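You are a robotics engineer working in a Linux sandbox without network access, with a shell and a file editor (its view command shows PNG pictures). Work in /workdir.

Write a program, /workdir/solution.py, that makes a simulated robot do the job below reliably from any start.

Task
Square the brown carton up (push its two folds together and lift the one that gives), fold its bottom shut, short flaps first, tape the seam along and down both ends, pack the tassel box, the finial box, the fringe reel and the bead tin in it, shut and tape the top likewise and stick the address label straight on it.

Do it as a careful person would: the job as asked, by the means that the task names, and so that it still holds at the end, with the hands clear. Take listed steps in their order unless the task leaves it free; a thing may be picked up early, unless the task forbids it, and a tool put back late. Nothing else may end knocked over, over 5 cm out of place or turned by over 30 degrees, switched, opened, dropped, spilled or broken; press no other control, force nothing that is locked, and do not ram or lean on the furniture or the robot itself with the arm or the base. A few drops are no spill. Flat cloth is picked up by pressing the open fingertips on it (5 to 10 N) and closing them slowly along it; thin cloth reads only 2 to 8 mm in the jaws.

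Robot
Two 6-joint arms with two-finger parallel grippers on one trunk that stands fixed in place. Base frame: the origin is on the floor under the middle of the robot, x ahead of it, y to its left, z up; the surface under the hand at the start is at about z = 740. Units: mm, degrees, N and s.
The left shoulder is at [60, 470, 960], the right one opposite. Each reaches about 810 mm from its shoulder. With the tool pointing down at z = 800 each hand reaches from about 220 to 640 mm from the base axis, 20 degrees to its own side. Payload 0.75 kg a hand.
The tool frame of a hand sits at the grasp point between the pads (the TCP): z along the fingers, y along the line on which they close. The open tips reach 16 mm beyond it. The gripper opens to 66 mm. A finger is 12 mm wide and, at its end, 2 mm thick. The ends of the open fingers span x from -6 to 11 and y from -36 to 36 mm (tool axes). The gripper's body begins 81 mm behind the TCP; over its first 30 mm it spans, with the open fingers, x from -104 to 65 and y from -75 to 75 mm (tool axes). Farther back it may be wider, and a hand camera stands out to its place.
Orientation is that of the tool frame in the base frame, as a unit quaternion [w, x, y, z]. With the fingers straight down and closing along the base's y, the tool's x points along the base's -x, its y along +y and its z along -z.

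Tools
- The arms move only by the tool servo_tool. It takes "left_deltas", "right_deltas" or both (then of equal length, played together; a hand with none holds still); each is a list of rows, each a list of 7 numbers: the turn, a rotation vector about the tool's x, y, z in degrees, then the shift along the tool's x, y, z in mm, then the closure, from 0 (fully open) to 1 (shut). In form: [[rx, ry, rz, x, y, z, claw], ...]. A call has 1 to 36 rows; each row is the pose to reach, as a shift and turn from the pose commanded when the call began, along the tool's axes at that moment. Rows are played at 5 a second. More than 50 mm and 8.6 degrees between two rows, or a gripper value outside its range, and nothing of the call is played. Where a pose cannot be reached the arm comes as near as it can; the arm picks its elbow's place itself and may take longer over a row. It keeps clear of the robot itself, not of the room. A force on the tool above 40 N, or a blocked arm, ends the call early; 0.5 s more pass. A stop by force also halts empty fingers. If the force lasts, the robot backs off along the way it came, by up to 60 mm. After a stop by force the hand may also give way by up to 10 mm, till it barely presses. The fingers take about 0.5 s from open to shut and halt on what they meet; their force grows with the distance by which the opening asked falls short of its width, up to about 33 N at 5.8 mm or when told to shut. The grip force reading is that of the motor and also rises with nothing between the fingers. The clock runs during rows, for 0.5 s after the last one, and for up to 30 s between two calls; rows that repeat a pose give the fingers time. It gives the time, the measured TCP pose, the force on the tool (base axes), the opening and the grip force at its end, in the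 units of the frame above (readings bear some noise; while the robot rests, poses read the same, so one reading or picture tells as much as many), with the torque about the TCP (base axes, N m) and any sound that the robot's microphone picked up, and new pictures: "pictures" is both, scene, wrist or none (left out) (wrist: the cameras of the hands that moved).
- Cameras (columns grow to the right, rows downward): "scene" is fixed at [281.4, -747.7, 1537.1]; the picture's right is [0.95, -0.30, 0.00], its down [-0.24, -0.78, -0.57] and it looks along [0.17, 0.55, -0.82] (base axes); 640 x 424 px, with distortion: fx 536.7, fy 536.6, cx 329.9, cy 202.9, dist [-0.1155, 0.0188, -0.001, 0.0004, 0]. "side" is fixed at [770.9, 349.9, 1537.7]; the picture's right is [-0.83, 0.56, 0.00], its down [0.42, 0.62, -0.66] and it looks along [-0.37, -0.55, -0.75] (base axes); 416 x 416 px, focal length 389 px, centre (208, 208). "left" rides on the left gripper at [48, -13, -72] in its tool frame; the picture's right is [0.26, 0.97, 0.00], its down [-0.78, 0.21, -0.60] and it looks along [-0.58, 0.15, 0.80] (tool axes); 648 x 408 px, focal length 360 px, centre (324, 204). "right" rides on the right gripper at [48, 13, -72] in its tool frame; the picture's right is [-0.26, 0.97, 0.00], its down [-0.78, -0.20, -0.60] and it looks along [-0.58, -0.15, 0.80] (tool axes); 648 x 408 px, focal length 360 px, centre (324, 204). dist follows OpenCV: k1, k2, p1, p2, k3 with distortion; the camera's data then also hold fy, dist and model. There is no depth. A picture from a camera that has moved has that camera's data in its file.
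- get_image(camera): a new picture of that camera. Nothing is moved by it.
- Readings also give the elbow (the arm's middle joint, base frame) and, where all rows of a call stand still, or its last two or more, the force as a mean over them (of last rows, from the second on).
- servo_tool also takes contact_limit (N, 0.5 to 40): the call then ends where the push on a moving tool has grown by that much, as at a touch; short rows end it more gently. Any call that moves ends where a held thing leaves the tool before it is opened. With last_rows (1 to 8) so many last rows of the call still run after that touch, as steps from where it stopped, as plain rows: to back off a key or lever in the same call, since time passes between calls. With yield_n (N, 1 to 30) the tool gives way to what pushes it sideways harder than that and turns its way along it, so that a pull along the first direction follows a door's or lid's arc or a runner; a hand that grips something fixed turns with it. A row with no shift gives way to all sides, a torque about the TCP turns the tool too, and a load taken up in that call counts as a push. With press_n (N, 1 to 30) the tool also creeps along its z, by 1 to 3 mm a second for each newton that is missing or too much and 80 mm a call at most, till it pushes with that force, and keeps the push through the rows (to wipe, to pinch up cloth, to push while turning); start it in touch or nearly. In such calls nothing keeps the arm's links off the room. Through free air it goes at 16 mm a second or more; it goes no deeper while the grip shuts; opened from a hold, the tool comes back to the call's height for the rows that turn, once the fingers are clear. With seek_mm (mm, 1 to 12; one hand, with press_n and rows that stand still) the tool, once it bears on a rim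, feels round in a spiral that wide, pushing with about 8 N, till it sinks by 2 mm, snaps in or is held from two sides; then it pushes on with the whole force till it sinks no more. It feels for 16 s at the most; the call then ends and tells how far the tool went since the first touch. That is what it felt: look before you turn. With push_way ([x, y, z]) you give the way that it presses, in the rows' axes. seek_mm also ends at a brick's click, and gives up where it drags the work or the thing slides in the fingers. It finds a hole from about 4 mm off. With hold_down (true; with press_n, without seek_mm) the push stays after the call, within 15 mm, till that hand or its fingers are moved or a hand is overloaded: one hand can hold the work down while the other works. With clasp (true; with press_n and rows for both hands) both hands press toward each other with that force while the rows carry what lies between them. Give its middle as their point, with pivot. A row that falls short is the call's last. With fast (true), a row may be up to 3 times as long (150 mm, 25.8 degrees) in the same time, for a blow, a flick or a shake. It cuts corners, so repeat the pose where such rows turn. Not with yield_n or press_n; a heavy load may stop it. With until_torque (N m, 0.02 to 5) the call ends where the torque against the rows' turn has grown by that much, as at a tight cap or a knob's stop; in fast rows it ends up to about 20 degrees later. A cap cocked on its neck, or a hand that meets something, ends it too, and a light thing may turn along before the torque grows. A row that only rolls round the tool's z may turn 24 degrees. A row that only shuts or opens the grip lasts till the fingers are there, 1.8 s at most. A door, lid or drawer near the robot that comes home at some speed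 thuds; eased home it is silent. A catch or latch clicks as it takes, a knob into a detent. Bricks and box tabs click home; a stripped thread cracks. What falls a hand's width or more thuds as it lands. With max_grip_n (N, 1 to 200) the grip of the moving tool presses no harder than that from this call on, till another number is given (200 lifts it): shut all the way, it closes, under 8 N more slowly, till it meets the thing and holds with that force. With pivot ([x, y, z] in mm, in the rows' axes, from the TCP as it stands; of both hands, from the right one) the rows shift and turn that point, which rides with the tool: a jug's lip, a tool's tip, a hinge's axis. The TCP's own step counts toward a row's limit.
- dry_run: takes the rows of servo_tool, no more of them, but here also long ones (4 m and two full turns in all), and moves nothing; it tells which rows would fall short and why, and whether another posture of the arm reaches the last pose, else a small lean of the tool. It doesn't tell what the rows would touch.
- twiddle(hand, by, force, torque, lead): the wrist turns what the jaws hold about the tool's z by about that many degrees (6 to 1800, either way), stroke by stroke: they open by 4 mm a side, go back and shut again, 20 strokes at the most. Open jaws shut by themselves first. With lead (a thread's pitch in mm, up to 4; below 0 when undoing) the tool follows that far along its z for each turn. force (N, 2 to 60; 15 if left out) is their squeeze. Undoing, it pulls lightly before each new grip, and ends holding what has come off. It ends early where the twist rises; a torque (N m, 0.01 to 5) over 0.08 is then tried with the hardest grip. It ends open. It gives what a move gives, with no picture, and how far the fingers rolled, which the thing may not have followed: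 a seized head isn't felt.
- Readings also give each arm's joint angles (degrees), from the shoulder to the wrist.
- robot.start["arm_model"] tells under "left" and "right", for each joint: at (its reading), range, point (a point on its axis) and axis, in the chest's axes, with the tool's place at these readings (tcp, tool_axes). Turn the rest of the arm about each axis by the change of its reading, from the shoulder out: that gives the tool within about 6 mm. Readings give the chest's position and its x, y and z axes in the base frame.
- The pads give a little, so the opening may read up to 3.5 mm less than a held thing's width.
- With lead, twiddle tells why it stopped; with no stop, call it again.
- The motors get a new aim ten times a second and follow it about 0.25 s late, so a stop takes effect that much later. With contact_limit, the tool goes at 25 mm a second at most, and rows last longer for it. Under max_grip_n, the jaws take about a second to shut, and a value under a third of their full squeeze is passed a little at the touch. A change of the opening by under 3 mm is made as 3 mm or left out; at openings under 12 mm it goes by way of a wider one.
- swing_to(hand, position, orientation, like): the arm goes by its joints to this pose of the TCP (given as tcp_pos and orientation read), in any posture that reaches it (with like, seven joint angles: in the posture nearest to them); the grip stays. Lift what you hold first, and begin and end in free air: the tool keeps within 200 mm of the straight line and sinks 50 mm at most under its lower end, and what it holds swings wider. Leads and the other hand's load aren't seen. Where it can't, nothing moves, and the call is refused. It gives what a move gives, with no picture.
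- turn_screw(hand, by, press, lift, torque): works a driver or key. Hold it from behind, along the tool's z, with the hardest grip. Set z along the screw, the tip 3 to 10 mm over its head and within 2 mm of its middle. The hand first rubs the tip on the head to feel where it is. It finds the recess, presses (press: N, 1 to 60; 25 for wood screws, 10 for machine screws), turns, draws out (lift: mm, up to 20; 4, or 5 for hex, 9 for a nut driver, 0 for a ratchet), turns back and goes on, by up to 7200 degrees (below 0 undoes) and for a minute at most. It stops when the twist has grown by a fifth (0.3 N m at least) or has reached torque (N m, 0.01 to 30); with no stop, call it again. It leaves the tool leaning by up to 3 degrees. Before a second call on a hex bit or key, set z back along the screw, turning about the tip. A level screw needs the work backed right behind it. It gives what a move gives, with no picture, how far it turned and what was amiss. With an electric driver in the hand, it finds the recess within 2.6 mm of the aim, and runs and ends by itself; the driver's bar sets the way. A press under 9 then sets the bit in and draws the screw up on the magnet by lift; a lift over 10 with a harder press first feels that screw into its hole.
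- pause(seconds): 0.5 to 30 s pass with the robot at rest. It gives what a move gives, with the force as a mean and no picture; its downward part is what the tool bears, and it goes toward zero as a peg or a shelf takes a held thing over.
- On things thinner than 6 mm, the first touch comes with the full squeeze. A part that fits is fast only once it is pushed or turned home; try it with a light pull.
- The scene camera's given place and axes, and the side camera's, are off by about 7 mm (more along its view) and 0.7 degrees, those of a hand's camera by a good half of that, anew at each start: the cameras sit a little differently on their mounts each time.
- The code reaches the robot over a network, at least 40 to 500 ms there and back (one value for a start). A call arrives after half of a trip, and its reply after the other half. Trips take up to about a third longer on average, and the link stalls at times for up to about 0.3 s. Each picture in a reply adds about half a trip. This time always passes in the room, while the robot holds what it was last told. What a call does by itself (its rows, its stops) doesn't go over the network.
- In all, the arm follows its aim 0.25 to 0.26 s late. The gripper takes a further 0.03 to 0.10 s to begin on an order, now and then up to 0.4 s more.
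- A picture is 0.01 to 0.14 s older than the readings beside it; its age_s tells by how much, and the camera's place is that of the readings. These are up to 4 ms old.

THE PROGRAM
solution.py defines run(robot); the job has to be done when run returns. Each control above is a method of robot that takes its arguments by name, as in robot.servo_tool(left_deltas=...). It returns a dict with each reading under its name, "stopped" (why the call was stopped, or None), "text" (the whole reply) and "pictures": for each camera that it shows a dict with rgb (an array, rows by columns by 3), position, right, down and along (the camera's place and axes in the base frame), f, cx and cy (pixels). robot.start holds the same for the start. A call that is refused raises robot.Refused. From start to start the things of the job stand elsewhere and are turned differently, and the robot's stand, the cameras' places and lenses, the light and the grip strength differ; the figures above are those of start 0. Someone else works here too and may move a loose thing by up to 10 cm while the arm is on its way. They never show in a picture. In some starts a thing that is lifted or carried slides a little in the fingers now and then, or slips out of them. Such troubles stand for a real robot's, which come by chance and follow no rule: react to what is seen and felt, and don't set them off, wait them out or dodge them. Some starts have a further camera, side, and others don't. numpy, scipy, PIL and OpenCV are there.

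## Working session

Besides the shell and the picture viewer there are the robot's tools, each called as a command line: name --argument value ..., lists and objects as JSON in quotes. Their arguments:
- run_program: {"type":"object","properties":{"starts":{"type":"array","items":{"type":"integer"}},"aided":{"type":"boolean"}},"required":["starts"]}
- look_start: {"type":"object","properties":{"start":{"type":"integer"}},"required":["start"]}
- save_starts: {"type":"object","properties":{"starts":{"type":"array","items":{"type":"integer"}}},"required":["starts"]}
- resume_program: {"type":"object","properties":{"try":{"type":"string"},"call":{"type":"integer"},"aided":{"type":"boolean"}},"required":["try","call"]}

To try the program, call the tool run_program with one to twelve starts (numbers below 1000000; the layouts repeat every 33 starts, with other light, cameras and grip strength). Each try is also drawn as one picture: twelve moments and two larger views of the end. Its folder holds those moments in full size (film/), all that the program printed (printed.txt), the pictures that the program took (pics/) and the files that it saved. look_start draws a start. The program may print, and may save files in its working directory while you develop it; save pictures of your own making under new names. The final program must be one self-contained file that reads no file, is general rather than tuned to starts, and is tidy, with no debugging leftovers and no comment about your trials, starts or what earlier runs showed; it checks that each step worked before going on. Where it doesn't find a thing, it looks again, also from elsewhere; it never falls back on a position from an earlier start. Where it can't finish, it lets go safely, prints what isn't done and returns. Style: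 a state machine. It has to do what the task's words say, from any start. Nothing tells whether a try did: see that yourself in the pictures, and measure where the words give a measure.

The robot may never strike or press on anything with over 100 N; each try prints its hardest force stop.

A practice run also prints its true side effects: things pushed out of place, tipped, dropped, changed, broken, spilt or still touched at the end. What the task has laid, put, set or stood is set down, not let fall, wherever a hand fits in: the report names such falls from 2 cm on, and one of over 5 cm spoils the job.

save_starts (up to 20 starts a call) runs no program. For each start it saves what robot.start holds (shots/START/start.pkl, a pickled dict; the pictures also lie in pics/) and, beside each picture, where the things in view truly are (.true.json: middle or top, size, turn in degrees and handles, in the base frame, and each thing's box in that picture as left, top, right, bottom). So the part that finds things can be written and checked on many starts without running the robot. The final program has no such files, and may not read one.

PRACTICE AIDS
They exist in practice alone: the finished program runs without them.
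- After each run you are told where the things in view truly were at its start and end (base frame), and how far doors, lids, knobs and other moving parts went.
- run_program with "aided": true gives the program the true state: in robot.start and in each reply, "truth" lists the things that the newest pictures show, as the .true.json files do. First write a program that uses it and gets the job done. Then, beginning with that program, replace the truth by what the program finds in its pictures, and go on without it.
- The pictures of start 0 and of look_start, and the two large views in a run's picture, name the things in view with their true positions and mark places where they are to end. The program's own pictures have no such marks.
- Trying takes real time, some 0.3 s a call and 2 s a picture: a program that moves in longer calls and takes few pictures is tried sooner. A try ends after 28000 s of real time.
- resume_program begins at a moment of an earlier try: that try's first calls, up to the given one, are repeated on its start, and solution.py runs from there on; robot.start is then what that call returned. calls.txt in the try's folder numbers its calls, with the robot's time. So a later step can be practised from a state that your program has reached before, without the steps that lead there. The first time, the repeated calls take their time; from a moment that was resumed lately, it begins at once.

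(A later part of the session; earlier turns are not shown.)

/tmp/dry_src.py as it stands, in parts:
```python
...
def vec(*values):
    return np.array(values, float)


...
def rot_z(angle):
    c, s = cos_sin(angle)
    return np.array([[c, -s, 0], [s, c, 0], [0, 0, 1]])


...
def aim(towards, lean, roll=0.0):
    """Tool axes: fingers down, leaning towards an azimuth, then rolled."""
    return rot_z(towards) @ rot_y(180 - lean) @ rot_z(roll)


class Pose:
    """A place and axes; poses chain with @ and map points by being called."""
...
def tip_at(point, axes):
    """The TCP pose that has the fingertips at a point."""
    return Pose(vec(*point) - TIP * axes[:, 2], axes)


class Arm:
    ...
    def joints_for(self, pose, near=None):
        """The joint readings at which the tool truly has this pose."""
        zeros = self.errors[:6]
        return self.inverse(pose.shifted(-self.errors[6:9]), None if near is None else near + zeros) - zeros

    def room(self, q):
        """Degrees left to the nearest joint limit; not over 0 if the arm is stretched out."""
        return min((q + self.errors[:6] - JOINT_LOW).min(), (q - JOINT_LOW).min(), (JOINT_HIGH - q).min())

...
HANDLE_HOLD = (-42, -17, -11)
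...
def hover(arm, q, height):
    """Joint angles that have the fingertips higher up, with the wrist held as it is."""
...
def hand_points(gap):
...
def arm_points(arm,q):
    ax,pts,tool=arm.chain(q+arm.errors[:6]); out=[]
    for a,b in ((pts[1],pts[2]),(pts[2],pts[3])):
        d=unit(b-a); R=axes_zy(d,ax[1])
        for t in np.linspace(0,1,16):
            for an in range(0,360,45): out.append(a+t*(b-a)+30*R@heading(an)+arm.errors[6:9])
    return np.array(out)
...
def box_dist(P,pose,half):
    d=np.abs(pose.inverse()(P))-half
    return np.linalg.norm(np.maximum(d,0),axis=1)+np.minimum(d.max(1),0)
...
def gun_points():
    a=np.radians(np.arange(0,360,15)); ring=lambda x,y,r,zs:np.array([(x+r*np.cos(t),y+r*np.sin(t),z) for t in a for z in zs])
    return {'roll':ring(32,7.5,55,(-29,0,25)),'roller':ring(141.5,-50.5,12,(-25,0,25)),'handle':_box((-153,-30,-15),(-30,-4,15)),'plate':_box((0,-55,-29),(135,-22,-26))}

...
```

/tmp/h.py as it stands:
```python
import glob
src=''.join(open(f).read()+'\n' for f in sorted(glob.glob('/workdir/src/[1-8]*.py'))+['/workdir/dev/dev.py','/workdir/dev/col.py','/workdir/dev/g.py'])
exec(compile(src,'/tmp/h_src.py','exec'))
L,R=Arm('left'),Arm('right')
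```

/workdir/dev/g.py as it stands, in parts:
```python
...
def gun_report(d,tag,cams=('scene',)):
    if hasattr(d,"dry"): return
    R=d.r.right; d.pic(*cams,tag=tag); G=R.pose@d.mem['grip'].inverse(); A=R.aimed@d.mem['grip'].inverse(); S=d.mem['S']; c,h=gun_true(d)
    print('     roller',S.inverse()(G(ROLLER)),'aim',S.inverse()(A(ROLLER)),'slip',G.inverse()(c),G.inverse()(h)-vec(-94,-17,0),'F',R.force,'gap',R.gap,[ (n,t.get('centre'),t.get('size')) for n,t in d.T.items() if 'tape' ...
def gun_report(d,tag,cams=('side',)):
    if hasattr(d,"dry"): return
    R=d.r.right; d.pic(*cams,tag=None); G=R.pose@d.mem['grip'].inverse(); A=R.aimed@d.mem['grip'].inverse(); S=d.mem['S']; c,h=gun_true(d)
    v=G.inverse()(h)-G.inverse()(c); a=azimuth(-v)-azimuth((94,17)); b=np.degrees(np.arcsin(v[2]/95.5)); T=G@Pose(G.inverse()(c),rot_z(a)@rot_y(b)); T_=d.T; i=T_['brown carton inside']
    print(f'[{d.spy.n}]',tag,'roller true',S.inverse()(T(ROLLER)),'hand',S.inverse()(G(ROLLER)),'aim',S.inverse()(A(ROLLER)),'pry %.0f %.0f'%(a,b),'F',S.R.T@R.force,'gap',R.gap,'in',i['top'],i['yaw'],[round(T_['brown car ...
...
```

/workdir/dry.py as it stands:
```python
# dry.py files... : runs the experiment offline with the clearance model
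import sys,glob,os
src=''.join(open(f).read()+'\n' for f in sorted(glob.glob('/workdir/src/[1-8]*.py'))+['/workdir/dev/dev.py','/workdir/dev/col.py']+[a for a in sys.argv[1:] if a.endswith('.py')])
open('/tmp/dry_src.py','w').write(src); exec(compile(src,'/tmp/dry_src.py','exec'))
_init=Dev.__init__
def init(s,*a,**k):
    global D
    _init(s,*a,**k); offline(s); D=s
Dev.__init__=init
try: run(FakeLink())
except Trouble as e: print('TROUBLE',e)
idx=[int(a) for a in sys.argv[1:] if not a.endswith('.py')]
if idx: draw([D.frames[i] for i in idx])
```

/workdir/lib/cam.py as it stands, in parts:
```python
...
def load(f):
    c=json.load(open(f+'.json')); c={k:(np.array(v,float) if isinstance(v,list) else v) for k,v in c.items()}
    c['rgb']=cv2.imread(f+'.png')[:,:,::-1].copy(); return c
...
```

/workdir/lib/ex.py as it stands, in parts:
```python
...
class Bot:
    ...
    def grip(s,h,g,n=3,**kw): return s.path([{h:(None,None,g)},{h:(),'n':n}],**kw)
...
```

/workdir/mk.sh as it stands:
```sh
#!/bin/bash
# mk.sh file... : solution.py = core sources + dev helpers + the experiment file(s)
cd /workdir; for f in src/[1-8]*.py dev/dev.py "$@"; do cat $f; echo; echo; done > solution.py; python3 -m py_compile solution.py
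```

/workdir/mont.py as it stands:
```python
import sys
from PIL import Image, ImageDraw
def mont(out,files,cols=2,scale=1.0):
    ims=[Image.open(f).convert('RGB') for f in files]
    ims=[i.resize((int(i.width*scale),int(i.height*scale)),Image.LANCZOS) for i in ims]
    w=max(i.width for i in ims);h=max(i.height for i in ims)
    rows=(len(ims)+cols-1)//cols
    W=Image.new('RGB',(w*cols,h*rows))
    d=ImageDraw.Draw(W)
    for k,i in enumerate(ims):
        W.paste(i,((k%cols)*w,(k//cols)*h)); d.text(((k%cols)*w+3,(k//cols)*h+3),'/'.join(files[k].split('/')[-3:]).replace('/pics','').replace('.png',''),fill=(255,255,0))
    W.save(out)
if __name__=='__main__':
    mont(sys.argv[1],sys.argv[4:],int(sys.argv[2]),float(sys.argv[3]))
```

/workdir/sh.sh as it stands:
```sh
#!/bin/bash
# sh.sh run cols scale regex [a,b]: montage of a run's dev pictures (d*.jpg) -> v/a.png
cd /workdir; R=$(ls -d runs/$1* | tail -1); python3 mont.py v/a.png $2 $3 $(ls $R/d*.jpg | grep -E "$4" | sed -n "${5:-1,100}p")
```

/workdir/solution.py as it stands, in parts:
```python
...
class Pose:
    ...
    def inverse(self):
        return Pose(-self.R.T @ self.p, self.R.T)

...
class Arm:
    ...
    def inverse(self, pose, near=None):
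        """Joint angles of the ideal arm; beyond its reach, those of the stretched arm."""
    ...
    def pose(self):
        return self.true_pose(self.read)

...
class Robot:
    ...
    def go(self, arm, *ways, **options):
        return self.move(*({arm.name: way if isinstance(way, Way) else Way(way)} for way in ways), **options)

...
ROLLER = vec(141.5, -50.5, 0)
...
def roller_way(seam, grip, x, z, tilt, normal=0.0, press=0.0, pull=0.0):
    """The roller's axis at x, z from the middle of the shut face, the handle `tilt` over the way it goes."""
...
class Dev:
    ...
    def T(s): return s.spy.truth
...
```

View /workdir/v/a.png

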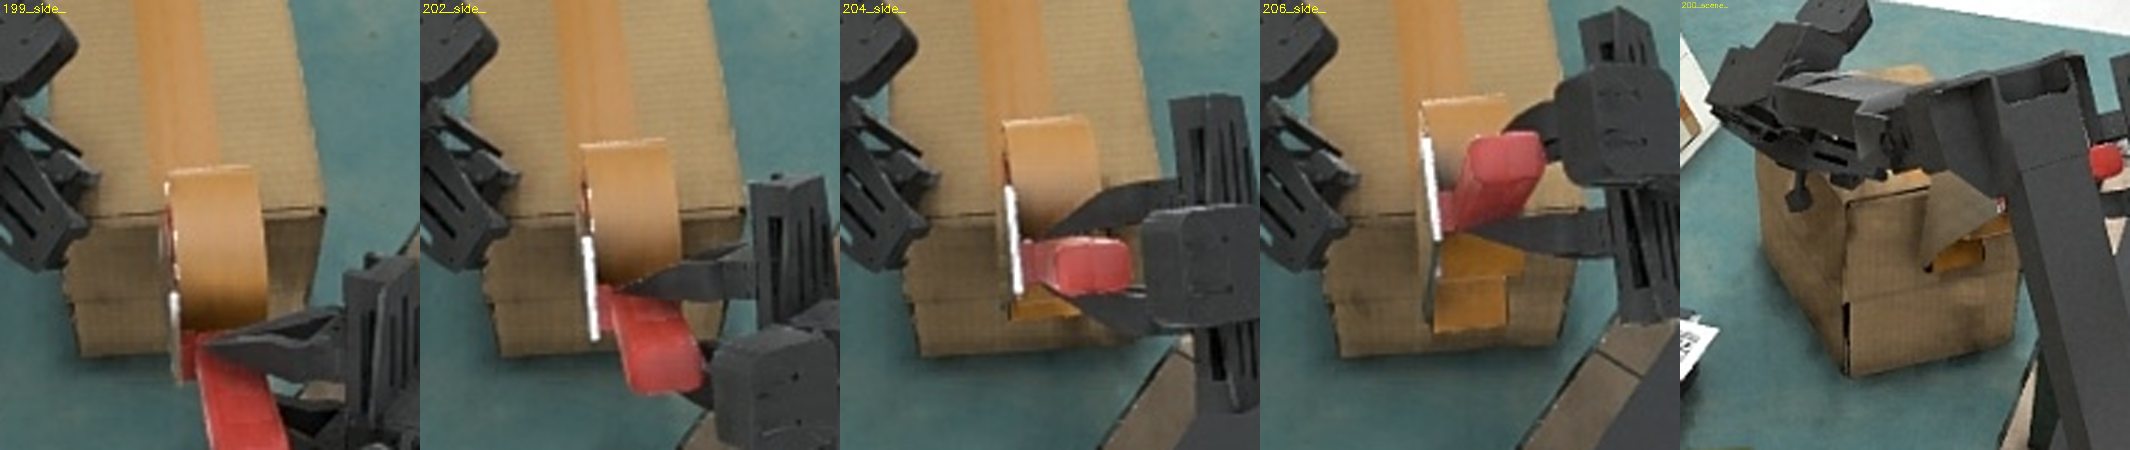

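View /workdir/v/b.png

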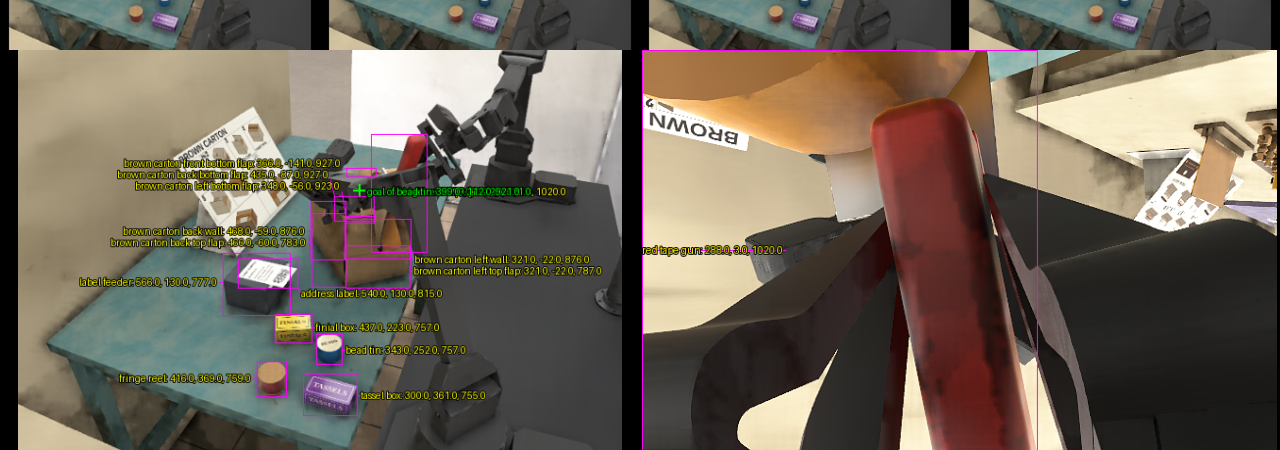

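```bash
cd /workdir; ls runs/00[3-6]*/ runs/016*/ | head -80; ls runs/016*/pics | head -20
```

```text
runs/003_start0/:
calls.txt
film
film.png
pics
printed.txt
solution.py

runs/004_start0/:
calls.txt
film
film.png
pics
printed.txt
solution.py

runs/005_start18/:
calls.txt
film
film.png
pics
printed.txt
solution.py
st11.pkl
st17.pkl
st20.pkl
st23.pkl
st26.pkl
st29.pkl

runs/006_start1/:
cal.pkl
calls.txt
film
film.png
pics
printed.txt
solution.py

runs/006_start18/:
cal.pkl
calls.txt
film
film.png
pics
printed.txt
solution.py

runs/016_start18/:
calls.txt
d0087_right_.jpg
d0089_right_.jpg
d0091_right_.jpg
d0093_right_.jpg
d0096_right_.jpg
d0098_right_.jpg
d0100_right_.jpg
d0102_right_.jpg
d0103_scene_.jpg
d0104_side_.jpg
film
film.png
pics
printed.txt
solution.py
st104.pkl
st93.pkl
st96.pkl
116_right.json
116_right.png
119_right.json
119_right.png
121_right.json
121_right.png
123_right.json
123_right.png
126_right.json
126_right.png
128_right.json
128_right.png
131_right.json
131_right.png
133_right.json
133_right.png
134_scene.json
134_scene.png
135_side.json
135_side.png
```

```bash
cd /workdir; python3 mont.py v/a.png 3 1 runs/016_start18/d0087_right_.jpg runs/016_start18/d0089_right_.jpg runs/016_start18/d0091_right_.jpg; python3 mont.py v/b.png 5 0.6 $(ls runs/003_start0/pics/*.png | head -20)
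```

```text
(no output)
```

View /workdir/v/a.png

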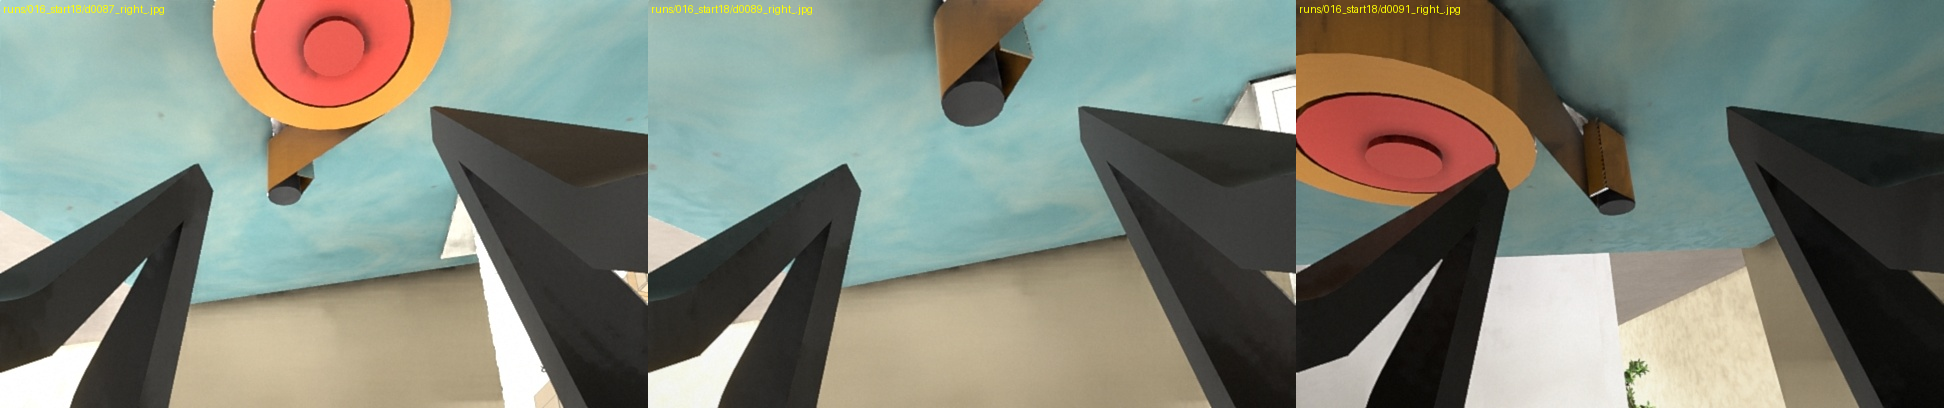

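View /workdir/v/b.png

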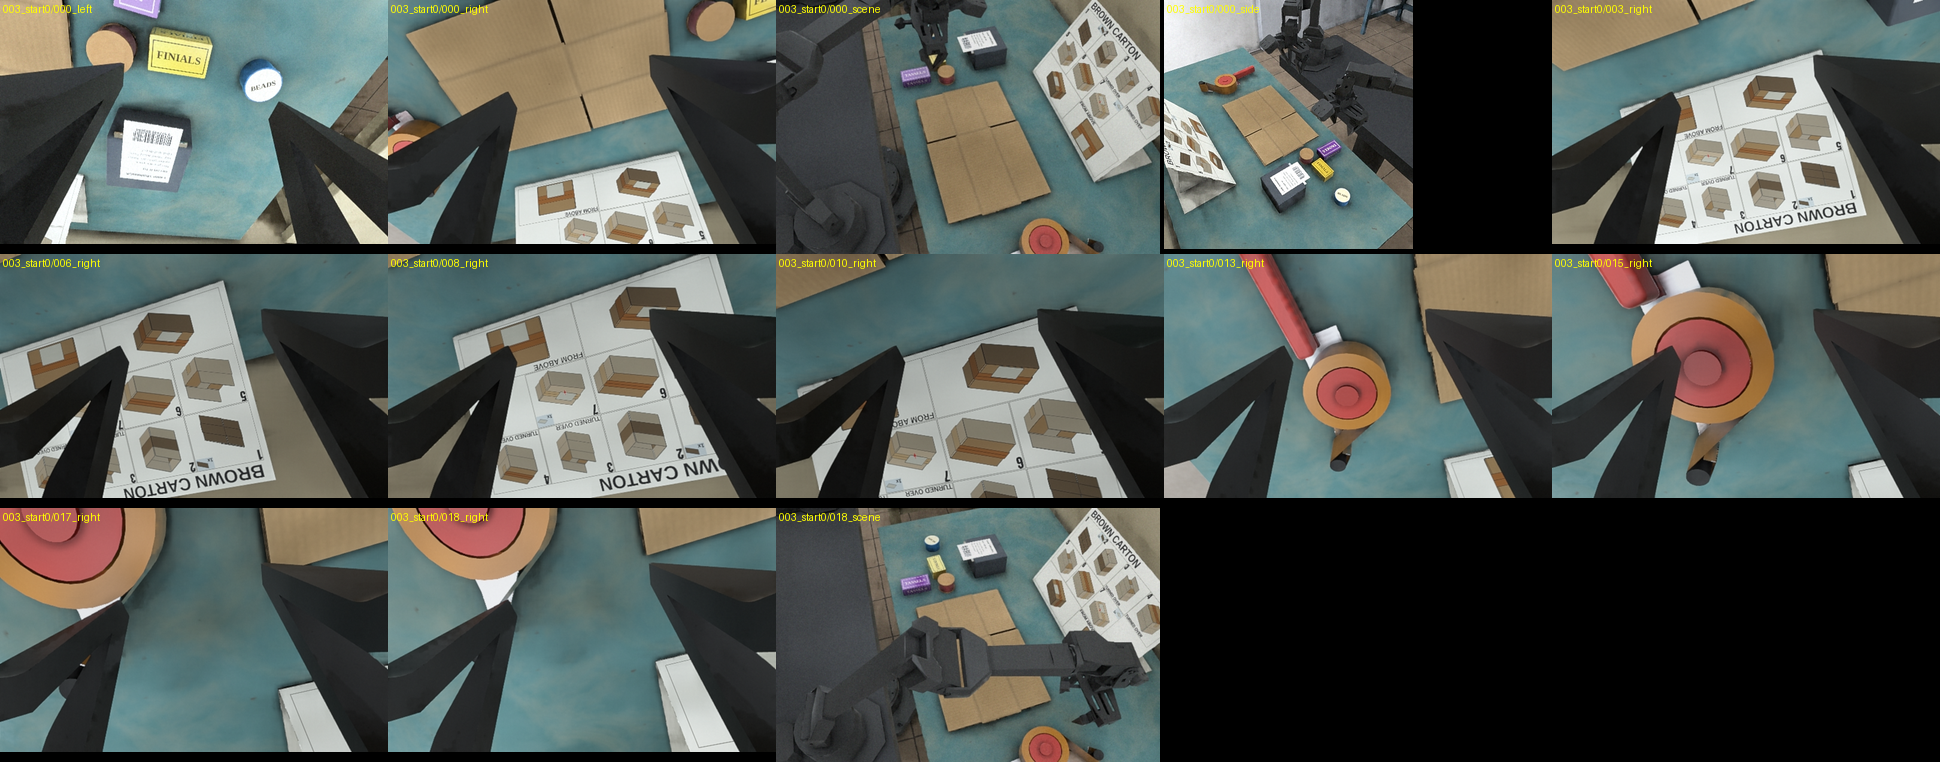

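```bash
cd /workdir; for r in 034 035 036 037; do echo "== $r"; sed -n '/^def run/,$p' runs/$r*/solution.py | cut -c1-330; grep -E "heard|roller" runs/$r*/printed.txt | cut -c1-150; done
```

```text
== 034
def run(robot):
    d=Dev(robot,state=(33,186)); r=d.r; L,R=r.left,r.right; S=d.mem['S']; grip=d.mem['grip']
    def w(x,z,phi,n=0,f=0,t=0):
        c,s=cos_sin(n); return Way(gun_at(S((x,0,z)),93,phi)@grip,push=S.R@(f*vec(c,0,-s)+t*vec(s,0,c)))
    d.pic('right')
    r.go(R,w(0,30,105),speed=30); gun_report(d,'lift')
    r.go(R,w(0,60,105),speed=30); gun_report(d,'lift')
    r.go(R,w(-100,90,105),w(-230,-20,60),speed=80); gun_report(d,'away',('side','right')); d.save()
    r.go(L,Way(L.aimed.shifted(70*UP)),speed=40); gun_report(d,'free',('side','left'))


[189] lift roller true [-0.4 -2.7 22.6] hand [-0.1  2.1 24.8] aim [-0. -0. 30.] pry 0 3 F [  2.4   0.1 -10.9] gap 21.8 in [398.0, -104.0, 921.0] -87.0
[191] lift roller true [-1.6 -3.7 51.5] hand [-1.   0.5 55.2] aim [ 0. -0. 60.] pry 0 3 F [  0.6   0.1 -11.5] gap 21.8 in [398.0, -104.0, 921.0] -87.0
   ! 192 servo_tool ['heard: snap']
[194] away roller true [-233.3   -5.3  -23.3] hand [-229.2   -0.3  -21.6] aim [-230.    0.  -20.] pry 1 3 F [ 0.3 -1.7  1. ] gap 21.8 in [398.0, -104.
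[197] free roller true [-233.2   -5.5  -24.3] hand [-230.5   -0.6  -21.9] aim [-230.    0.  -20.] pry 1 3 F [-0.2 -0.6 -0.5] gap 21.8 in [395.0, -100.
== 035
def run(robot):
    d=Dev(robot,state=(32,176)); r=d.r; L,R=r.left,r.right; S=d.mem['S']; grip=d.mem['grip']
    def w(x,z,phi,n=0,f=0,t=0):
        c,s=cos_sin(n); return Way(gun_at(S((x,3,z+4)),93,phi)@grip,push=S.R@(f*vec(c,0,-s)+t*vec(s,0,c)))
    r.go(R,w(-134,-25,95,0,3,1),w(-134,-5,95,0,3,1),w(-128,6,95,35,3,1),speed=30); gun_report(d,'notch'); d.save()
    r.go(R,w(-124,15,95,0,2,0),speed=20); gun_report(d,'rise')
    r.go(R,w(-121,12,95,90,4,1),speed=20); gun_report(d,'down')
    r.go(R,w(-10,12,95,90,4,1),speed=40); gun_report(d,'along'); d.save()
    r.go(L,Way(L.aimed.shifted(30*UP)),Way(L.aimed.shifted(vec(-20,230,130))),speed=100)
    r.go(R,w(70,12,100,90,4,1),speed=40); gun_report(d,'end',('side','scene')); d.save()
    for phi in (120,132,142,150,158):
        r.go(R,w(70,12,phi,90,3,0),speed=40); gun_report(d,f'tilt{phi}')
    r.go(R,w(70,70,140),w(-100,130,110),speed=60); gun_report(d,'off',('side','scene','left')); d.save()


[178] notch roller true [-128.4   -4.7    5.9] hand [-127.8    0.4    9.2] aim [-128.    3.   10.] pry 0 3 F [-7.1  3.6 -6. ] gap 21.8 in [398.0, -104
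[180] rise roller true [-120.2   -2.2   11.9] hand [-119.1    2.3   15.8] aim [-124.    3.   19.] pry 1 3 F [ -5.9   5.3 -10.5] gap 21.8 in [398.0, -1
[182] down roller true [-125.4   -5.6    8.6] hand [-123.1    0.4   11.9] aim [-121.    3.   16.] pry 0 4 F [-4.3  1.  -0.5] gap 21.8 in [398.0, -104.
   ! 183 servo_tool ['heard: rip, snap, rip']
[184] along roller true [-7.1 10.8 11.6] hand [-10.5   2.5  13.9] aim [-10.   3.  16.] pry -1 -1 F [-8.8  4.2 -5.5] gap 21.8 in [397.0, -104.0, 921.0]
[188] end roller true [74.3 10.2 10.6] hand [70.6  3.2 13.7] aim [70.  3. 16.] pry -1 -0 F [-7.4  3.5 -5.7] gap 21.8 in [396.0, -104.0, 921.0] -87.0 [
[190] tilt120 roller true [74.6 12.1 12. ] hand [69.7  4.  12.9] aim [70.  3. 16.] pry -1 -1 F [ 9.2 -6.6  0.8] gap 21.8 in [396.0, -104.0, 921.0] -87
[192] tilt132 roller true [73.1 10.6 14.6] hand [70.4  2.6 16.6] aim [70.  3. 16.] pry -0 -1 F [ 6.3 -3.4  2.3] gap 21.8 in [396.0, -104.0, 921.0] -87
== 036
def run(robot):
    d=Dev(robot,state=(32,176)); r=d.r; L,R=r.left,r.right; S=d.mem['S']; grip=d.mem['grip']
    def w(x,z,phi,n=0,f=0,t=0):
        c,s=cos_sin(n); return Way(gun_at(S((x,3,z+4)),93,phi)@grip,push=S.R@(f*vec(c,0,-s)+t*vec(s,0,c)))
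    r.go(R,w(-134,-25,95,0,3,1),w(-134,-5,95,0,3,1),w(-128,6,90,35,3,1),speed=30); gun_report(d,'notch')
    r.go(R,w(-128,6,62,35,3,1),speed=30); gun_report(d,'turned'); d.save()
    r.go(R,w(-124,15,62,0,2,0),w(-121,12,62,90,3,1),speed=20); gun_report(d,'down')
    for x in (-110,-100,-90,-80):
        r.go(R,w(x,12,62,90,4,1),speed=30); gun_report(d,f'x{x}')
    r.go(R,w(-60,12,80,90,4,1),speed=30); gun_report(d,'80')
    r.go(R,w(-40,12,90,90,4,1),speed=30); gun_report(d,'90')
    r.go(R,w(-25,12,100,90,4,1),speed=30); gun_report(d,'100')
    r.go(R,w(-10,12,110,90,4,1),speed=30); gun_report(d,'110')
    r.go(R,w(-10,45,110),speed=30); gun_report(d,'lift',('side','left'))


[178] notch roller true [-128.8   -6.1    6.5] hand [-125.9    0.5    9.3] aim [-128.    3.   10.] pry 1 4 F [-7.2  3.6 -6.6] gap 21.8 in [398.0, -104
   ! 179 servo_tool ['heard: rip']
[180] turned roller true [-128.1   -1.8    6.5] hand [-125.     2.8    7.9] aim [-128.    3.   10.] pry 1 3 F [-11.    4.4  -7.2] gap 21.8 in [398.0, 
[182] down roller true [-123.3   -2.3   10.9] hand [-119.9    3.9   12.5] aim [-121.    3.   16.] pry 1 3 F [-9.7  3.8 -5.6] gap 21.8 in [398.0, -104.
[184] x-110 roller true [-111.3   -1.7   11.6] hand [-109.7    3.3   13.3] aim [-110.    3.   16.] pry 0 3 F [-10.4   4.4  -5.7] gap 21.8 in [398.0, -
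[186] x-100 roller true [-102.3   -2.5   12.7] hand [-99.6   3.2  14.2] aim [-100.    3.   16.] pry 1 3 F [-10.1   3.9  -5.7] gap 21.8 in [398.0, -104
   ! 187 servo_tool ['heard: rip']
[188] x-90 roller true [-93.3  -1.8  12.7] hand [-89.4   3.4  14.1] aim [-90.   3.  16.] pry 1 3 F [-11.5   4.1  -4.9] gap 21.8 in [398.0, -104.0, 921
[190] x-80 roller true [-83.3  -2.5  12.7] hand [-80.8   3.1  13.7] aim [-80.   3.  16.] pry 1 3 F [-12.    4.2  -4.8] gap 21.8 in [398.0, -104.0, 921
   ! 191 servo_tool ['heard: rip']
[192] 80 roller true [-58.8  -1.3  12. ] hand [-56.8   4.8  14.6] aim [-60.   3.  16.] pry 0 3 F [10.1 -5.2  3.2] gap 21.8 in [397.0, -104.0, 921.0] -
[194] 90 roller true [-41.   -1.7  11.9] hand [-37.7   4.   15.7] aim [-40.   3.  16.] pry 1 3 F [ 9.4 -4.7  2.8] gap 21.8 in [397.0, -104.0, 921.0] -
[196] 100 roller true [-25.3  -2.5  12. ] hand [-23.8   4.3  15.3] aim [-25.   3.  16.] pry 1 4 F [ 7.6 -5.2  2.4] gap 21.8 in [397.0, -104.0, 921.0] 
[198] 110 roller true [-11.2  -1.4  12.1] hand [-10.5   3.3  15.2] aim [-10.   3.  16.] pry 0 3 F [ 6.9 -5.   2.9] gap 21.8 in [397.0, -104.0, 921.0] 
[201] lift roller true [-12.4  -4.3  40.2] hand [-11.2   2.9  42.3] aim [-10.   3.  49.] pry 0 4 F [  0.4   0.4 -10.5] gap 21.8 in [397.0, -104.0, 921
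== 037
def run(robot):
    d=Dev(robot,state=(32,176)); r=d.r; L,R=r.left,r.right; S=d.mem['S']; grip=d.mem['grip']
    def w(x,z,phi,n=0,f=0,t=0):
        c,s=cos_sin(n); return Way(gun_at(S((x,3,z+4)),93,phi)@grip,push=S.R@(f*vec(c,0,-s)+t*vec(s,0,c)))
    def say(tag): print(f'[{d.spy.n}]',tag,S.inverse()((R.pose@grip.inverse())(ROLLER)))
    r.go(R,w(-134,-25,95,0,3,1),w(-134,-5,95,0,3,1),w(-128,6,95,35,3,1),speed=30); say('notch')
    r.go(R,w(-124,15,95,0,2,0),w(-116,13,95,90,3,1),speed=20); say('down')
    for x in (-110,-103,-96,-88,-80):
        r.go(R,w(x,12,95,90,3,1),speed=30); say(f'x{x}')
    r.go(R,w(-80,22,95),w(-40,22,95),speed=30); say('hop')
    r.go(R,w(-40,12,95,90,3,0),speed=30); say('land')
    r.go(R,w(-20,12,95,90,3,1),speed=30); gun_report(d,'on')
    r.go(L,Way(L.aimed.shifted(30*UP)),Way(L.aimed.shifted(vec(-20,230,130))),speed=150)
    r.go(R,w(30,12,110,90,3,1),w(70,22,120),speed=40); say('120')
    for phi in (130,138):
        r.go(R,w(70+phi-120,22,phi),speed=40); say(f'{phi}')
    for x in (110,130,150):
        r.go(R,w(x,22,138),speed=40); say(f'{x}')
    r.go(R,w(150,70,130),speed=60); say('up')
    r.go(R,w(150,130,120),speed=60); gun_report(d,'up',('side','scene'))


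   ! 178 servo_tool ['heard: rip']
   ! 181 servo_tool ['heard: rip']
   ! 185 servo_tool ['heard: rip']
[187] on roller true [-21.7  -2.8  12.2] hand [-20.5   2.2  15.1] aim [-20.   3.  16.] pry 0 3 F [-9.1  3.4 -6.4] gap 21.8 in [398.0, -104.0, 921.0] -
```

```bash
cd /workdir; for r in 031 032 033; do echo "== $r"; sed -n '/^def run/,$p' runs/$r*/solution.py | grep -E "r.go|for " | cut -c1-230; grep -E "heard|roller" runs/$r*/printed.txt | cut -c1-130; done; tail -3 runs/037*/printed.txt | cut -c1-200
cat > dev/e3.py <<'E'
def run(robot):
    d=Dev(robot,state=(40,200)); r=d.r; L,R=r.left,r.right; S=d.mem['S']; grip=d.mem['grip']
    w=lambda *a:roller_way(S,grip,*a)
    def say(tag): print(f'[{d.spy.n}]',tag,S.inverse()((R.pose@grip.inverse())(ROLLER)),S.R.T@R.force)
    r.go(R,w(140,-62,40),speed=25); say('off')
    for x,z in ((143,-80),(146,-95),(152,-110),(165,-115),(185,-110),(210,-90),(240,-60)):
        r.go(R,w(x,z,40),speed=25); say(f'{x},{z}')
        if 'snap' in r.heard: break
    r.go(R,w(200,-30,40),w(200,60,60),w(100,140,80),speed=60); gun_report(d,'away',('side','scene'))
E
python3 dry.py dev/g.py dev/e3.py | cut -c1-200; ./mk.sh dev/g.py dev/e3.py
```

```text
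== 031
    r.go(R,w(-150,-60,90),w(-136,-60,90),w(-135,-60,90,0,3),speed=30); gun_report(d,'touch'); d.save()
    r.go(R,w(-135,-30,90,0,3),w(-135,-5,90,0,3),speed=30); gun_report(d,'up'); d.save()
    r.go(R,w(-132,8,90,45,3),w(-123,12,90,90,5),w(-90,12,90,90,5),speed=30); gun_report(d,'over'); d.save()
    r.go(R,w(-40,12,90,90,5),speed=30); gun_report(d,'along',('scene','side')); d.save()
     roller [-137.6    0.2  -59.6] aim [-135.    0.  -55.] slip [ 4.4 -0.1  3. ] [5.3 0.7 4.5] F [-3.8 -9.2 -3.9] gap 21.8 []
     roller [-135.3   -0.1   -3.8] aim [-135.    0.    0.] slip [5.6 0.8 2.6] [5.6 0.6 4.6] F [ -0.2  -1.4 -11.8] gap 21.8 []
   ! 180 servo_tool ['heard: rip']
     roller [-109.5   -8.5   12.7] aim [-90.   0.  17.] slip [3.5 5.1 3.7] [ 6.3 -2.9  3.9] F [ -2.2 -13.5  -2.5] gap 22.7 []
     roller [-68.2 -12.   11.2] aim [-40.   0.  17.] slip [ 0.6 14.6  3.3] [  9.6 -12.    4.5] F [ -2.1 -16.1  -3.5] gap 26.4 []
== 032
    r.go(R,Way(R.joints_for((G@grip).shifted(100*UP)),gap=66),Way(G@grip)); r.set_gap(R,0,rows=5); R.load=(4.5,grip.inverse()((10,0,0))); R.point=grip.inverse()(ROLLER)
    if hasattr(d,'dry'): R.carry={k:grip.inverse()(v) for k,v in gun_points().items()}
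    r.go(R,(G@grip).shifted(vec(0,0,300)))
    r.go(R,Way(q),w(-160,-55,95)); d.show(['right']); gun_report(d,'ready',('side',)); d.save()
    r.go(R,w(-136,-55,95),w(-135,-55,95,0,4),speed=30); gun_report(d,'touch',('side',)); d.save()
    r.go(R,w(-135,-25,95,0,4,4),w(-135,0,95,0,4,4),speed=30); gun_report(d,'up',('side',)); d.save()
    r.go(R,w(-132,8,100,45,4,4),w(-123,12,105,90,8,4),w(-90,12,105,90,8,4),speed=30); gun_report(d,'over',('side',)); d.save()
    r.go(R,w(-30,12,105,90,8,4),speed=30); gun_report(d,'along',('side','left')); d.show(['right']); d.save()
     roller [-159.9   -0.7  -55.7] aim [-160.    0.  -55.] slip [3.2 0.2 2.9] [4.3 0.3 8.1] F [ 0.9 -0.1  1.8] gap 21.8 []
     roller [-134.9   -0.5  -58.5] aim [-135.    0.  -55.] slip [3.8 0.9 3. ] [4.  0.1 8.3] F [ -5.2 -11.   -7.3] gap 21.8 []
   ! 177 servo_tool ['heard: rip']
     roller [-132.2   -3.2    2.2] aim [-135.    0.   -0.] slip [2.8 1.4 3.2] [ 3.1 -0.3  9. ] F [  0.7  -2.6 -10.6] gap 21.8 []
   ! 179 servo_tool ['heard: rip']
     roller [-112.5  -14.8   14.5] aim [-90.  -0.  12.] slip [0.7 4.7 5.1] [ 2.6 -1.8  6.2] F [ -0.4 -15.5   4. ] gap 22.4 []
     roller [-70.1 -28.4  17.7] aim [-30.   0.  12.] slip [-8.7 15.7  4.8] [  1.1 -11.4   4.4] F [  2.5 -17.1   7.5] gap 27.3 []
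== 033
    r.go(R,w(-135,12,95,0,1,3),w(-130,20,95,45,0,3),w(-118,20,95,90,0,3),speed=30); gun_report(d,'edge'); d.save()
    r.go(R,w(-105,17,95,90,1,3),w(-90,16,95,90,3,3),speed=30); gun_report(d,'over'); d.save()
    r.go(R,w(-30,16,95,90,3,3),speed=30); gun_report(d,'along'); d.save()
    r.go(R,w(0,16,105,90,3,3),speed=30); gun_report(d,'along'); d.save()
[180] edge roller true [-114.8   -3.6   13.2] hand [-109.9    1.    17.6] aim [-118.    0.   20.] pry 1 3 F [-3.5  3.2 -6.9] gap 2
   ! 181 servo_tool ['heard: snap, rip']
[182] over roller true [-83.9  -4.2  12.5] hand [-81.5  -0.1  15.6] aim [-90.   0.  16.] pry 1 3 F [-7.1  3.8 -4.7] gap 21.8 in [3
   ! 183 servo_tool ['heard: rip, rip']
[184] along roller true [-25.1  -3.   11.9] hand [-22.8   2.3  15.4] aim [-30.   0.  16.] pry 1 3 F [-8.5  3.8 -4.8] gap 21.8 in [
[186] along roller true [ 4.8 -2.2 11.4] hand [ 6.   3.2 15.6] aim [ 0.  0. 16.] pry 1 3 F [ 8.8 -5.   0.7] gap 21.8 in [398.0, -1
Refused: row 1 steps farther than a row can; nothing moved
~201 rows 2 room {'r': 32, 'r5': 75} 
[201] off [140.    0.  -60.2] [ 1.8 -1.1 -0.2]
~202 rows 4 room {'r': 31, 'r5': 74} 
[202] 143,-80 [143.    0.  -78.2] [ 1.8 -1.1 -0.2]
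~203 rows 4 room {'r': 29, 'r5': 74} 
[203] 146,-95 [146.    0.  -93.2] [ 1.8 -1.1 -0.2]
~204 rows 4 room {'r': 27, 'r5': 74} 
[204] 152,-110 [ 152.     0.  -108.2] [ 1.8 -1.1 -0.2]
~205 rows 3 room {'r': 25, 'r5': 74} 
[205] 165,-115 [ 165.     0.  -113.2] [ 1.8 -1.1 -0.2]
~206 rows 5 room {'r': 21, 'r5': 76} 
[206] 185,-110 [ 185.     0.  -108.2] [ 1.8 -1.1 -0.2]
~207 rows 7 room {'r': 16, 'r5': 78} 
[207] 210,-90 [210.   -0.  -88.2] [ 1.8 -1.1 -0.2]
~208 rows 9 room {'r': 0, 'r5': 83} 
[208] 240,-60 [230.8   5.8 -60.6] [ 1.8 -1.1 -0.2]
~209 rows 32 room {'r': 11, 'r5': 68} 
```

```bash
cd /workdir; sed -i 's/(210,-90),(240,-60))/(200,-70),(200,-30),(200,10))/' dev/e3.py; ./mk.sh dev/g.py dev/e3.py
```

```text
(no output)
```

resume_program --try "040_start18" --call 200 --aided true

```text
start 18: the program ran to its end; ended at 439 s after 6 calls; force stops 0; side effects: order back bottom is still touched; order gun is still touched; picture: runs/041_start18/film.png
truly, at the start (base frame, mm): brown carton middle [435.0, -115.0, 742.0], turned -90.0 degrees; tassel box middle [305.0, 103.0, 755.0], turned 164.0 degrees; brown carton inside top [390.0, -115.0, 828.0], turned -90.0 degrees; finial box middle [437.0, 223.0, 757.0], turned -154.0 degrees; fringe reel middle [431.0, 52.0, 759.0], turned 13.0 degrees; bead tin middle [343.0, 252.0, 757.0], turned -142.0 degrees; address label middle [540.0, 130.0, 815.0], turned -90.0 degrees; brown carton front bottom flap middle [341.0, -115.0, 742.0], turned to 0.0 degrees (shut 90.0, open 0.0); brown carton left wall middle [435.0, -80.0, 749.0], turned to 2.0 degrees (shut 90.0, open 0.0); brown carton left bottom flap middle [345.0, -80.0, 749.0], turned to 0.0 degrees (shut 90.0, open 0.0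); brown carton back wall middle [435.0, -285.0, 752.0], turned to 178.0 degrees (shut 90.0, open 0.0); brown carton back bottom flap middle [341.0, -285.0, 752.0], turned to 0.0 degrees (shut 90.0, open 0.0); brown carton left top flap middle [525.0, -80.0, 749.0], turned to 0.0 degrees (shut 90.0, open 0.0); brown carton front top flap middle [529.0, -115.0, 742.0], turned to 0.0 degrees (shut 90.0, open 0.0); brown carton back top flap middle [529.0, -285.0, 752.0], turned to 0.0 degrees (shut 90.0, open 0.0); label feeder middle [566.0, 130.0, 777.0], turned -90.0 degrees
truly, at the end (base frame, mm): brown carton middle [334.0, -169.0, 876.0], turned -49.0 degrees; tassel box middle [300.0, 361.0, 755.0], turned -180.0 degrees; brown carton inside top [399.0, -112.0, 921.0], turned -49.0 degrees; finial box middle [437.0, 223.0, 757.0], turned -154.0 degrees; fringe reel middle [416.0, 369.0, 759.0], turned 60.0 degrees; bead tin middle [343.0, 252.0, 757.0], turned -142.0 degrees; address label middle [540.0, 130.0, 815.0], turned -90.0 degrees; brown carton left bottom flap middle [348.0, -56.0, 923.0], turned to 90.0 degrees (shut 90.0, open 0.0); red tape gun middle [347.0, -57.0, 1214.0], turned -50.0 degrees; brown carton back bottom flap middle [435.0, -87.0, 927.0], turned to 90.3 degrees (shut 90.0, open 0.0); brown carton left wall middle [321.0, -22.0, 876.0], turned to 88.2 degrees (shut 90.0, open 0.0); brown carton back wall middle [468.0, -59.0, 876.0], turned to 91.8 degrees (shut 90.0, open 0.0); brown carton front bottom flap middle [366.0, -141.0, 927.0], turned to 90.2 degrees (shut 90.0, open 0.0); brown carton left top flap middle [321.0, -22.0, 787.0], turned to -0.0 degrees (shut 90.0, open 0.0); brown carton back top flap middle [466.0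, -60.0, 783.0], turned to 2.8 degrees (shut 90.0, open 0.0); brown carton right wall middle [481.0, -206.0, 876.0], turned to 88.2 degrees (shut 90.0, open 0.0)
truly, parts that move: brown carton front bottom flap turns from 90 (shut) to 0 (open) degrees: 0 at the start, 0 to 90.3 on the way, 90.2 at the end; brown carton left wall turns from 90 (shut) to 0 (open) degrees: 2 at the start, 2 to 88.2 on the way, 88.2 at the end; brown carton left bottom flap turns from 90 (shut) to 0 (open) degrees: 0 at the start, 0 to 90 on the way, 90 at the end; brown carton back wall turns from 90 (shut) to 0 (open) degrees: 178 at the start, 91.8 to 178 on the way, 91.8 at the end; brown carton back bottom flap turns from 90 (shut) to 0 (open) degrees: 0 at the start, 0 to 90.3 on the way, 90.3 at the end; brown carton left top flap turns from 90 (shut) to 0 (open) degrees: 0 at the start, 0 to 0 on the way, -0 at the end; brown carton front top flap turns from 90 (shut) to 0 (open) degrees: 0 at the start, 0 to 0 on the way, 0 at the end; brown carton back top flap turns from 90 (shut) to 0 (open) degrees: 0 at the start, 0 to 2.8 on the way, 2.8 at the end
[201] off [140.   -0.4 -63.6] [ 16.3 -12.5  -4.8]
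[202] 143,-80 [143.1   0.2 -76. ] [ 1.  -1.3  0.1]
   ! 203 servo_tool ['heard: snap']
[203] 146,-95 [146.4  -0.2 -90.8] [ 1.8 -1.8  1.1]
[206] away roller true [100.1   2.8 138.8] hand [ 98.6  -2.5 140.1] aim [100.    0.  141.8] pry -0 0 F [ 4.9 -6.   0. ] gap 21.8 in [399.0, -112.0, 921.0] -49.0 [90, 90] []
```

```bash
cd /workdir; ./sh.sh 041 2 1.5 .
```

```text
(no output)
```

View /workdir/v/a.png

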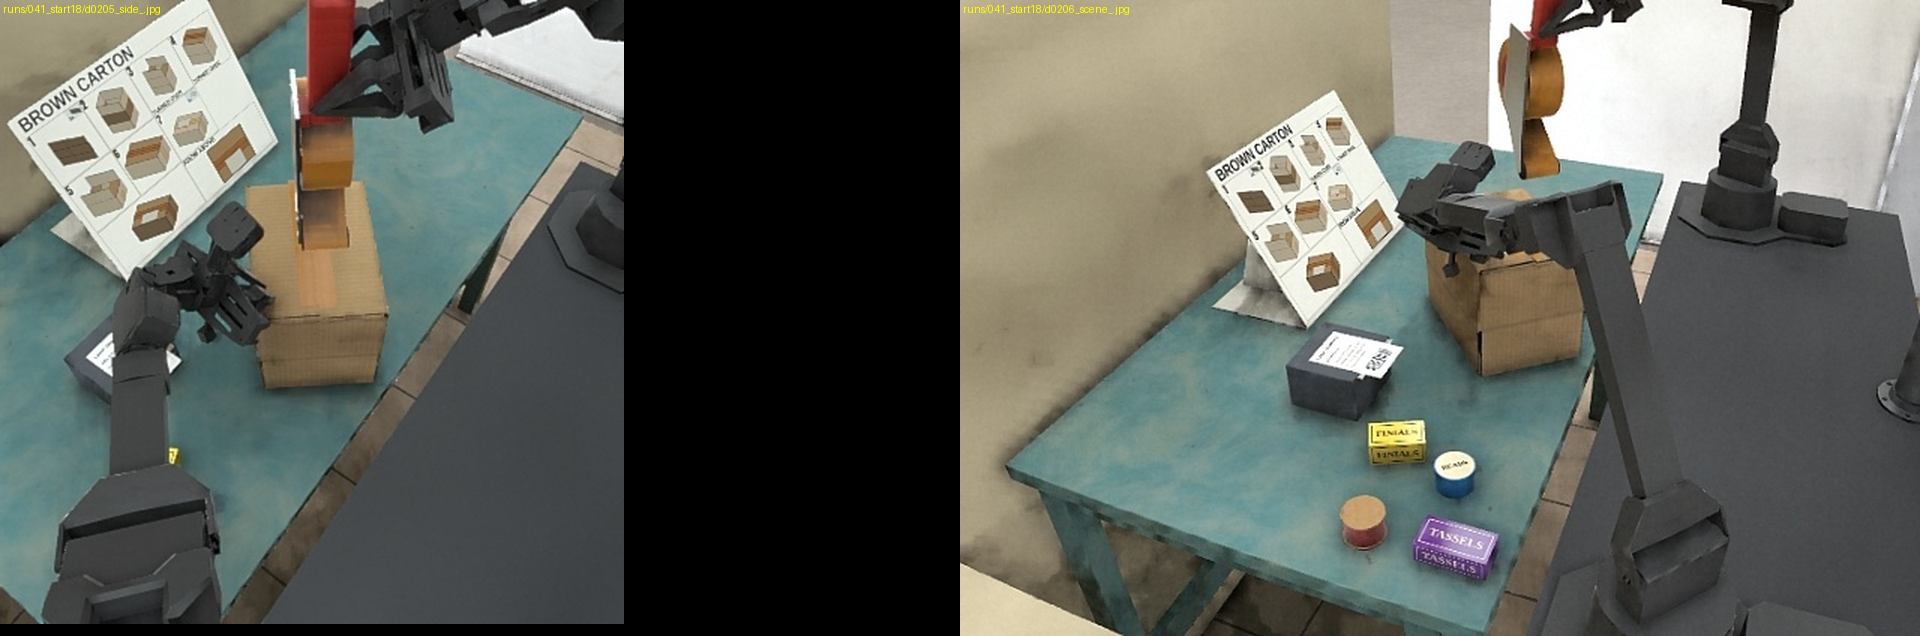

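```bash
cd /workdir
cat > /tmp/a.py <<'E'
exec(open('/tmp/h.py').read())
R.errors=vec(*json.load(open('/workdir/dev/cal.json'))['18']['right'])
for C in ((399,-112),(399,-160),(420,-200)):
 for az in (131,115,145):
  for top in (927,844):
   S=Pose((*C,top),rot_z(az)); o=[]
   for phi in (40,30,20,10,0):
    p=roller_way(S,GRIP:=tip_at(HANDLE_HOLD,aim(0,36,180)),136,-55,phi).pose; q=R.joints_for(p)
    P=np.vstack([p(v) for v in hand_points(22).values()]+[(p@GRIP.inverse())(v) for v in gun_points().values()]+[arm_points(R,q)])
    o.append(f'{phi}: room {R.room(q):.0f} plat {box_dist(P,Pose((0,0,783)),vec(215,700,50)).min():.0f}')
   print(C,az,top,' | '.join(o))
E
python3 /tmp/a.py; python3 mont.py v/a.png 3 1 $(ls runs/034*/d*right*.jpg runs/036*/d*left*.jpg runs/034*/d*left*.jpg) $(ls runs/036*/d*side*.jpg | tail -1)
```

```text
(399, -112) 131 927 40: room 34 plat 77 | 30: room 25 plat 77 | 20: room 15 plat 77 | 10: room 6 plat 39 | 0: room -5 plat -1
(399, -112) 131 844 40: room 28 plat 38 | 30: room 18 plat 21 | 20: room 7 plat -5 | 10: room -5 plat -44 | 0: room -22 plat -46
(399, -112) 115 927 40: room -0 plat 101 | 30: room -0 plat 100 | 20: room -5 plat 78 | 10: room -9 plat 39 | 0: room -13 plat -1
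(399, -112) 115 844 40: room -4 plat 69 | 30: room -8 plat 33 | 20: room -12 plat -5 | 10: room -16 plat -43 | 0: room -20 plat -46
(399, -112) 145 927 40: room 50 plat 61 | 30: room 43 plat 61 | 20: room 35 plat 61 | 10: room 27 plat 39 | 0: room 17 plat -1
(399, -112) 145 844 40: room 42 plat 22 | 30: room 34 plat 9 | 20: room 25 plat -5 | 10: room 16 plat -44 | 0: room 7 plat -46
(399, -160) 131 927 40: room 43 plat 77 | 30: room 35 plat 77 | 20: room 26 plat 77 | 10: room 18 plat 39 | 0: room 10 plat -1
(399, -160) 131 844 40: room 36 plat 38 | 30: room 27 plat 21 | 20: room 17 plat -5 | 10: room 8 plat -44 | 0: room -2 plat -46
(399, -160) 115 927 40: room 22 plat 104 | 30: room 7 plat 101 | 20: room -4 plat 78 | 10: room -9 plat 39 | 0: room -14 plat -1
(399, -160) 115 844 40: room 18 plat 69 | 30: room 4 plat 33 | 20: room -12 plat -5 | 10: room -16 plat -43 | 0: room -21 plat -46
(399, -160) 145 927 40: room 58 plat 61 | 30: room 50 plat 61 | 20: room 42 plat 61 | 10: room 33 plat 39 | 0: room 15 plat -1
(399, -160) 145 844 40: room 49 plat 22 | 30: room 40 plat 9 | 20: room 31 plat -5 | 10: room 22 plat -44 | 0: room 12 plat -46
(420, -200) 131 927 40: room 50 plat 97 | 30: room 42 plat 97 | 20: room 34 plat 78 | 10: room 26 plat 39 | 0: room 18 plat -1
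(420, -200) 131 844 40: room 42 plat 53 | 30: room 33 plat 33 | 20: room 24 plat -5 | 10: room 15 plat -44 | 0: room 6 plat -46
(420, -200) 115 927 40: room 32 plat 107 | 30: room 22 plat 104 | 20: room 12 plat 78 | 10: room 1 plat 39 | 0: room -14 plat -1
(420, -200) 115 844 40: room 26 plat 69 | 30: room 16 plat 33 | 20: room 4 plat -5 | 10: room -12 plat -41 | 0: room -22 plat -46
(420, -200) 145 927 40: room 62 plat 79 | 30: room 57 plat 79 | 20: room 48 plat 77 | 10: room 21 plat 39 | 0: room 16 plat -1
(420, -200) 145 844 40: room 55 plat 32 | 30: room 45 plat 15 | 20: room 28 plat -5 | 10: room 21 plat -44 | 0: room 15 plat -46
```

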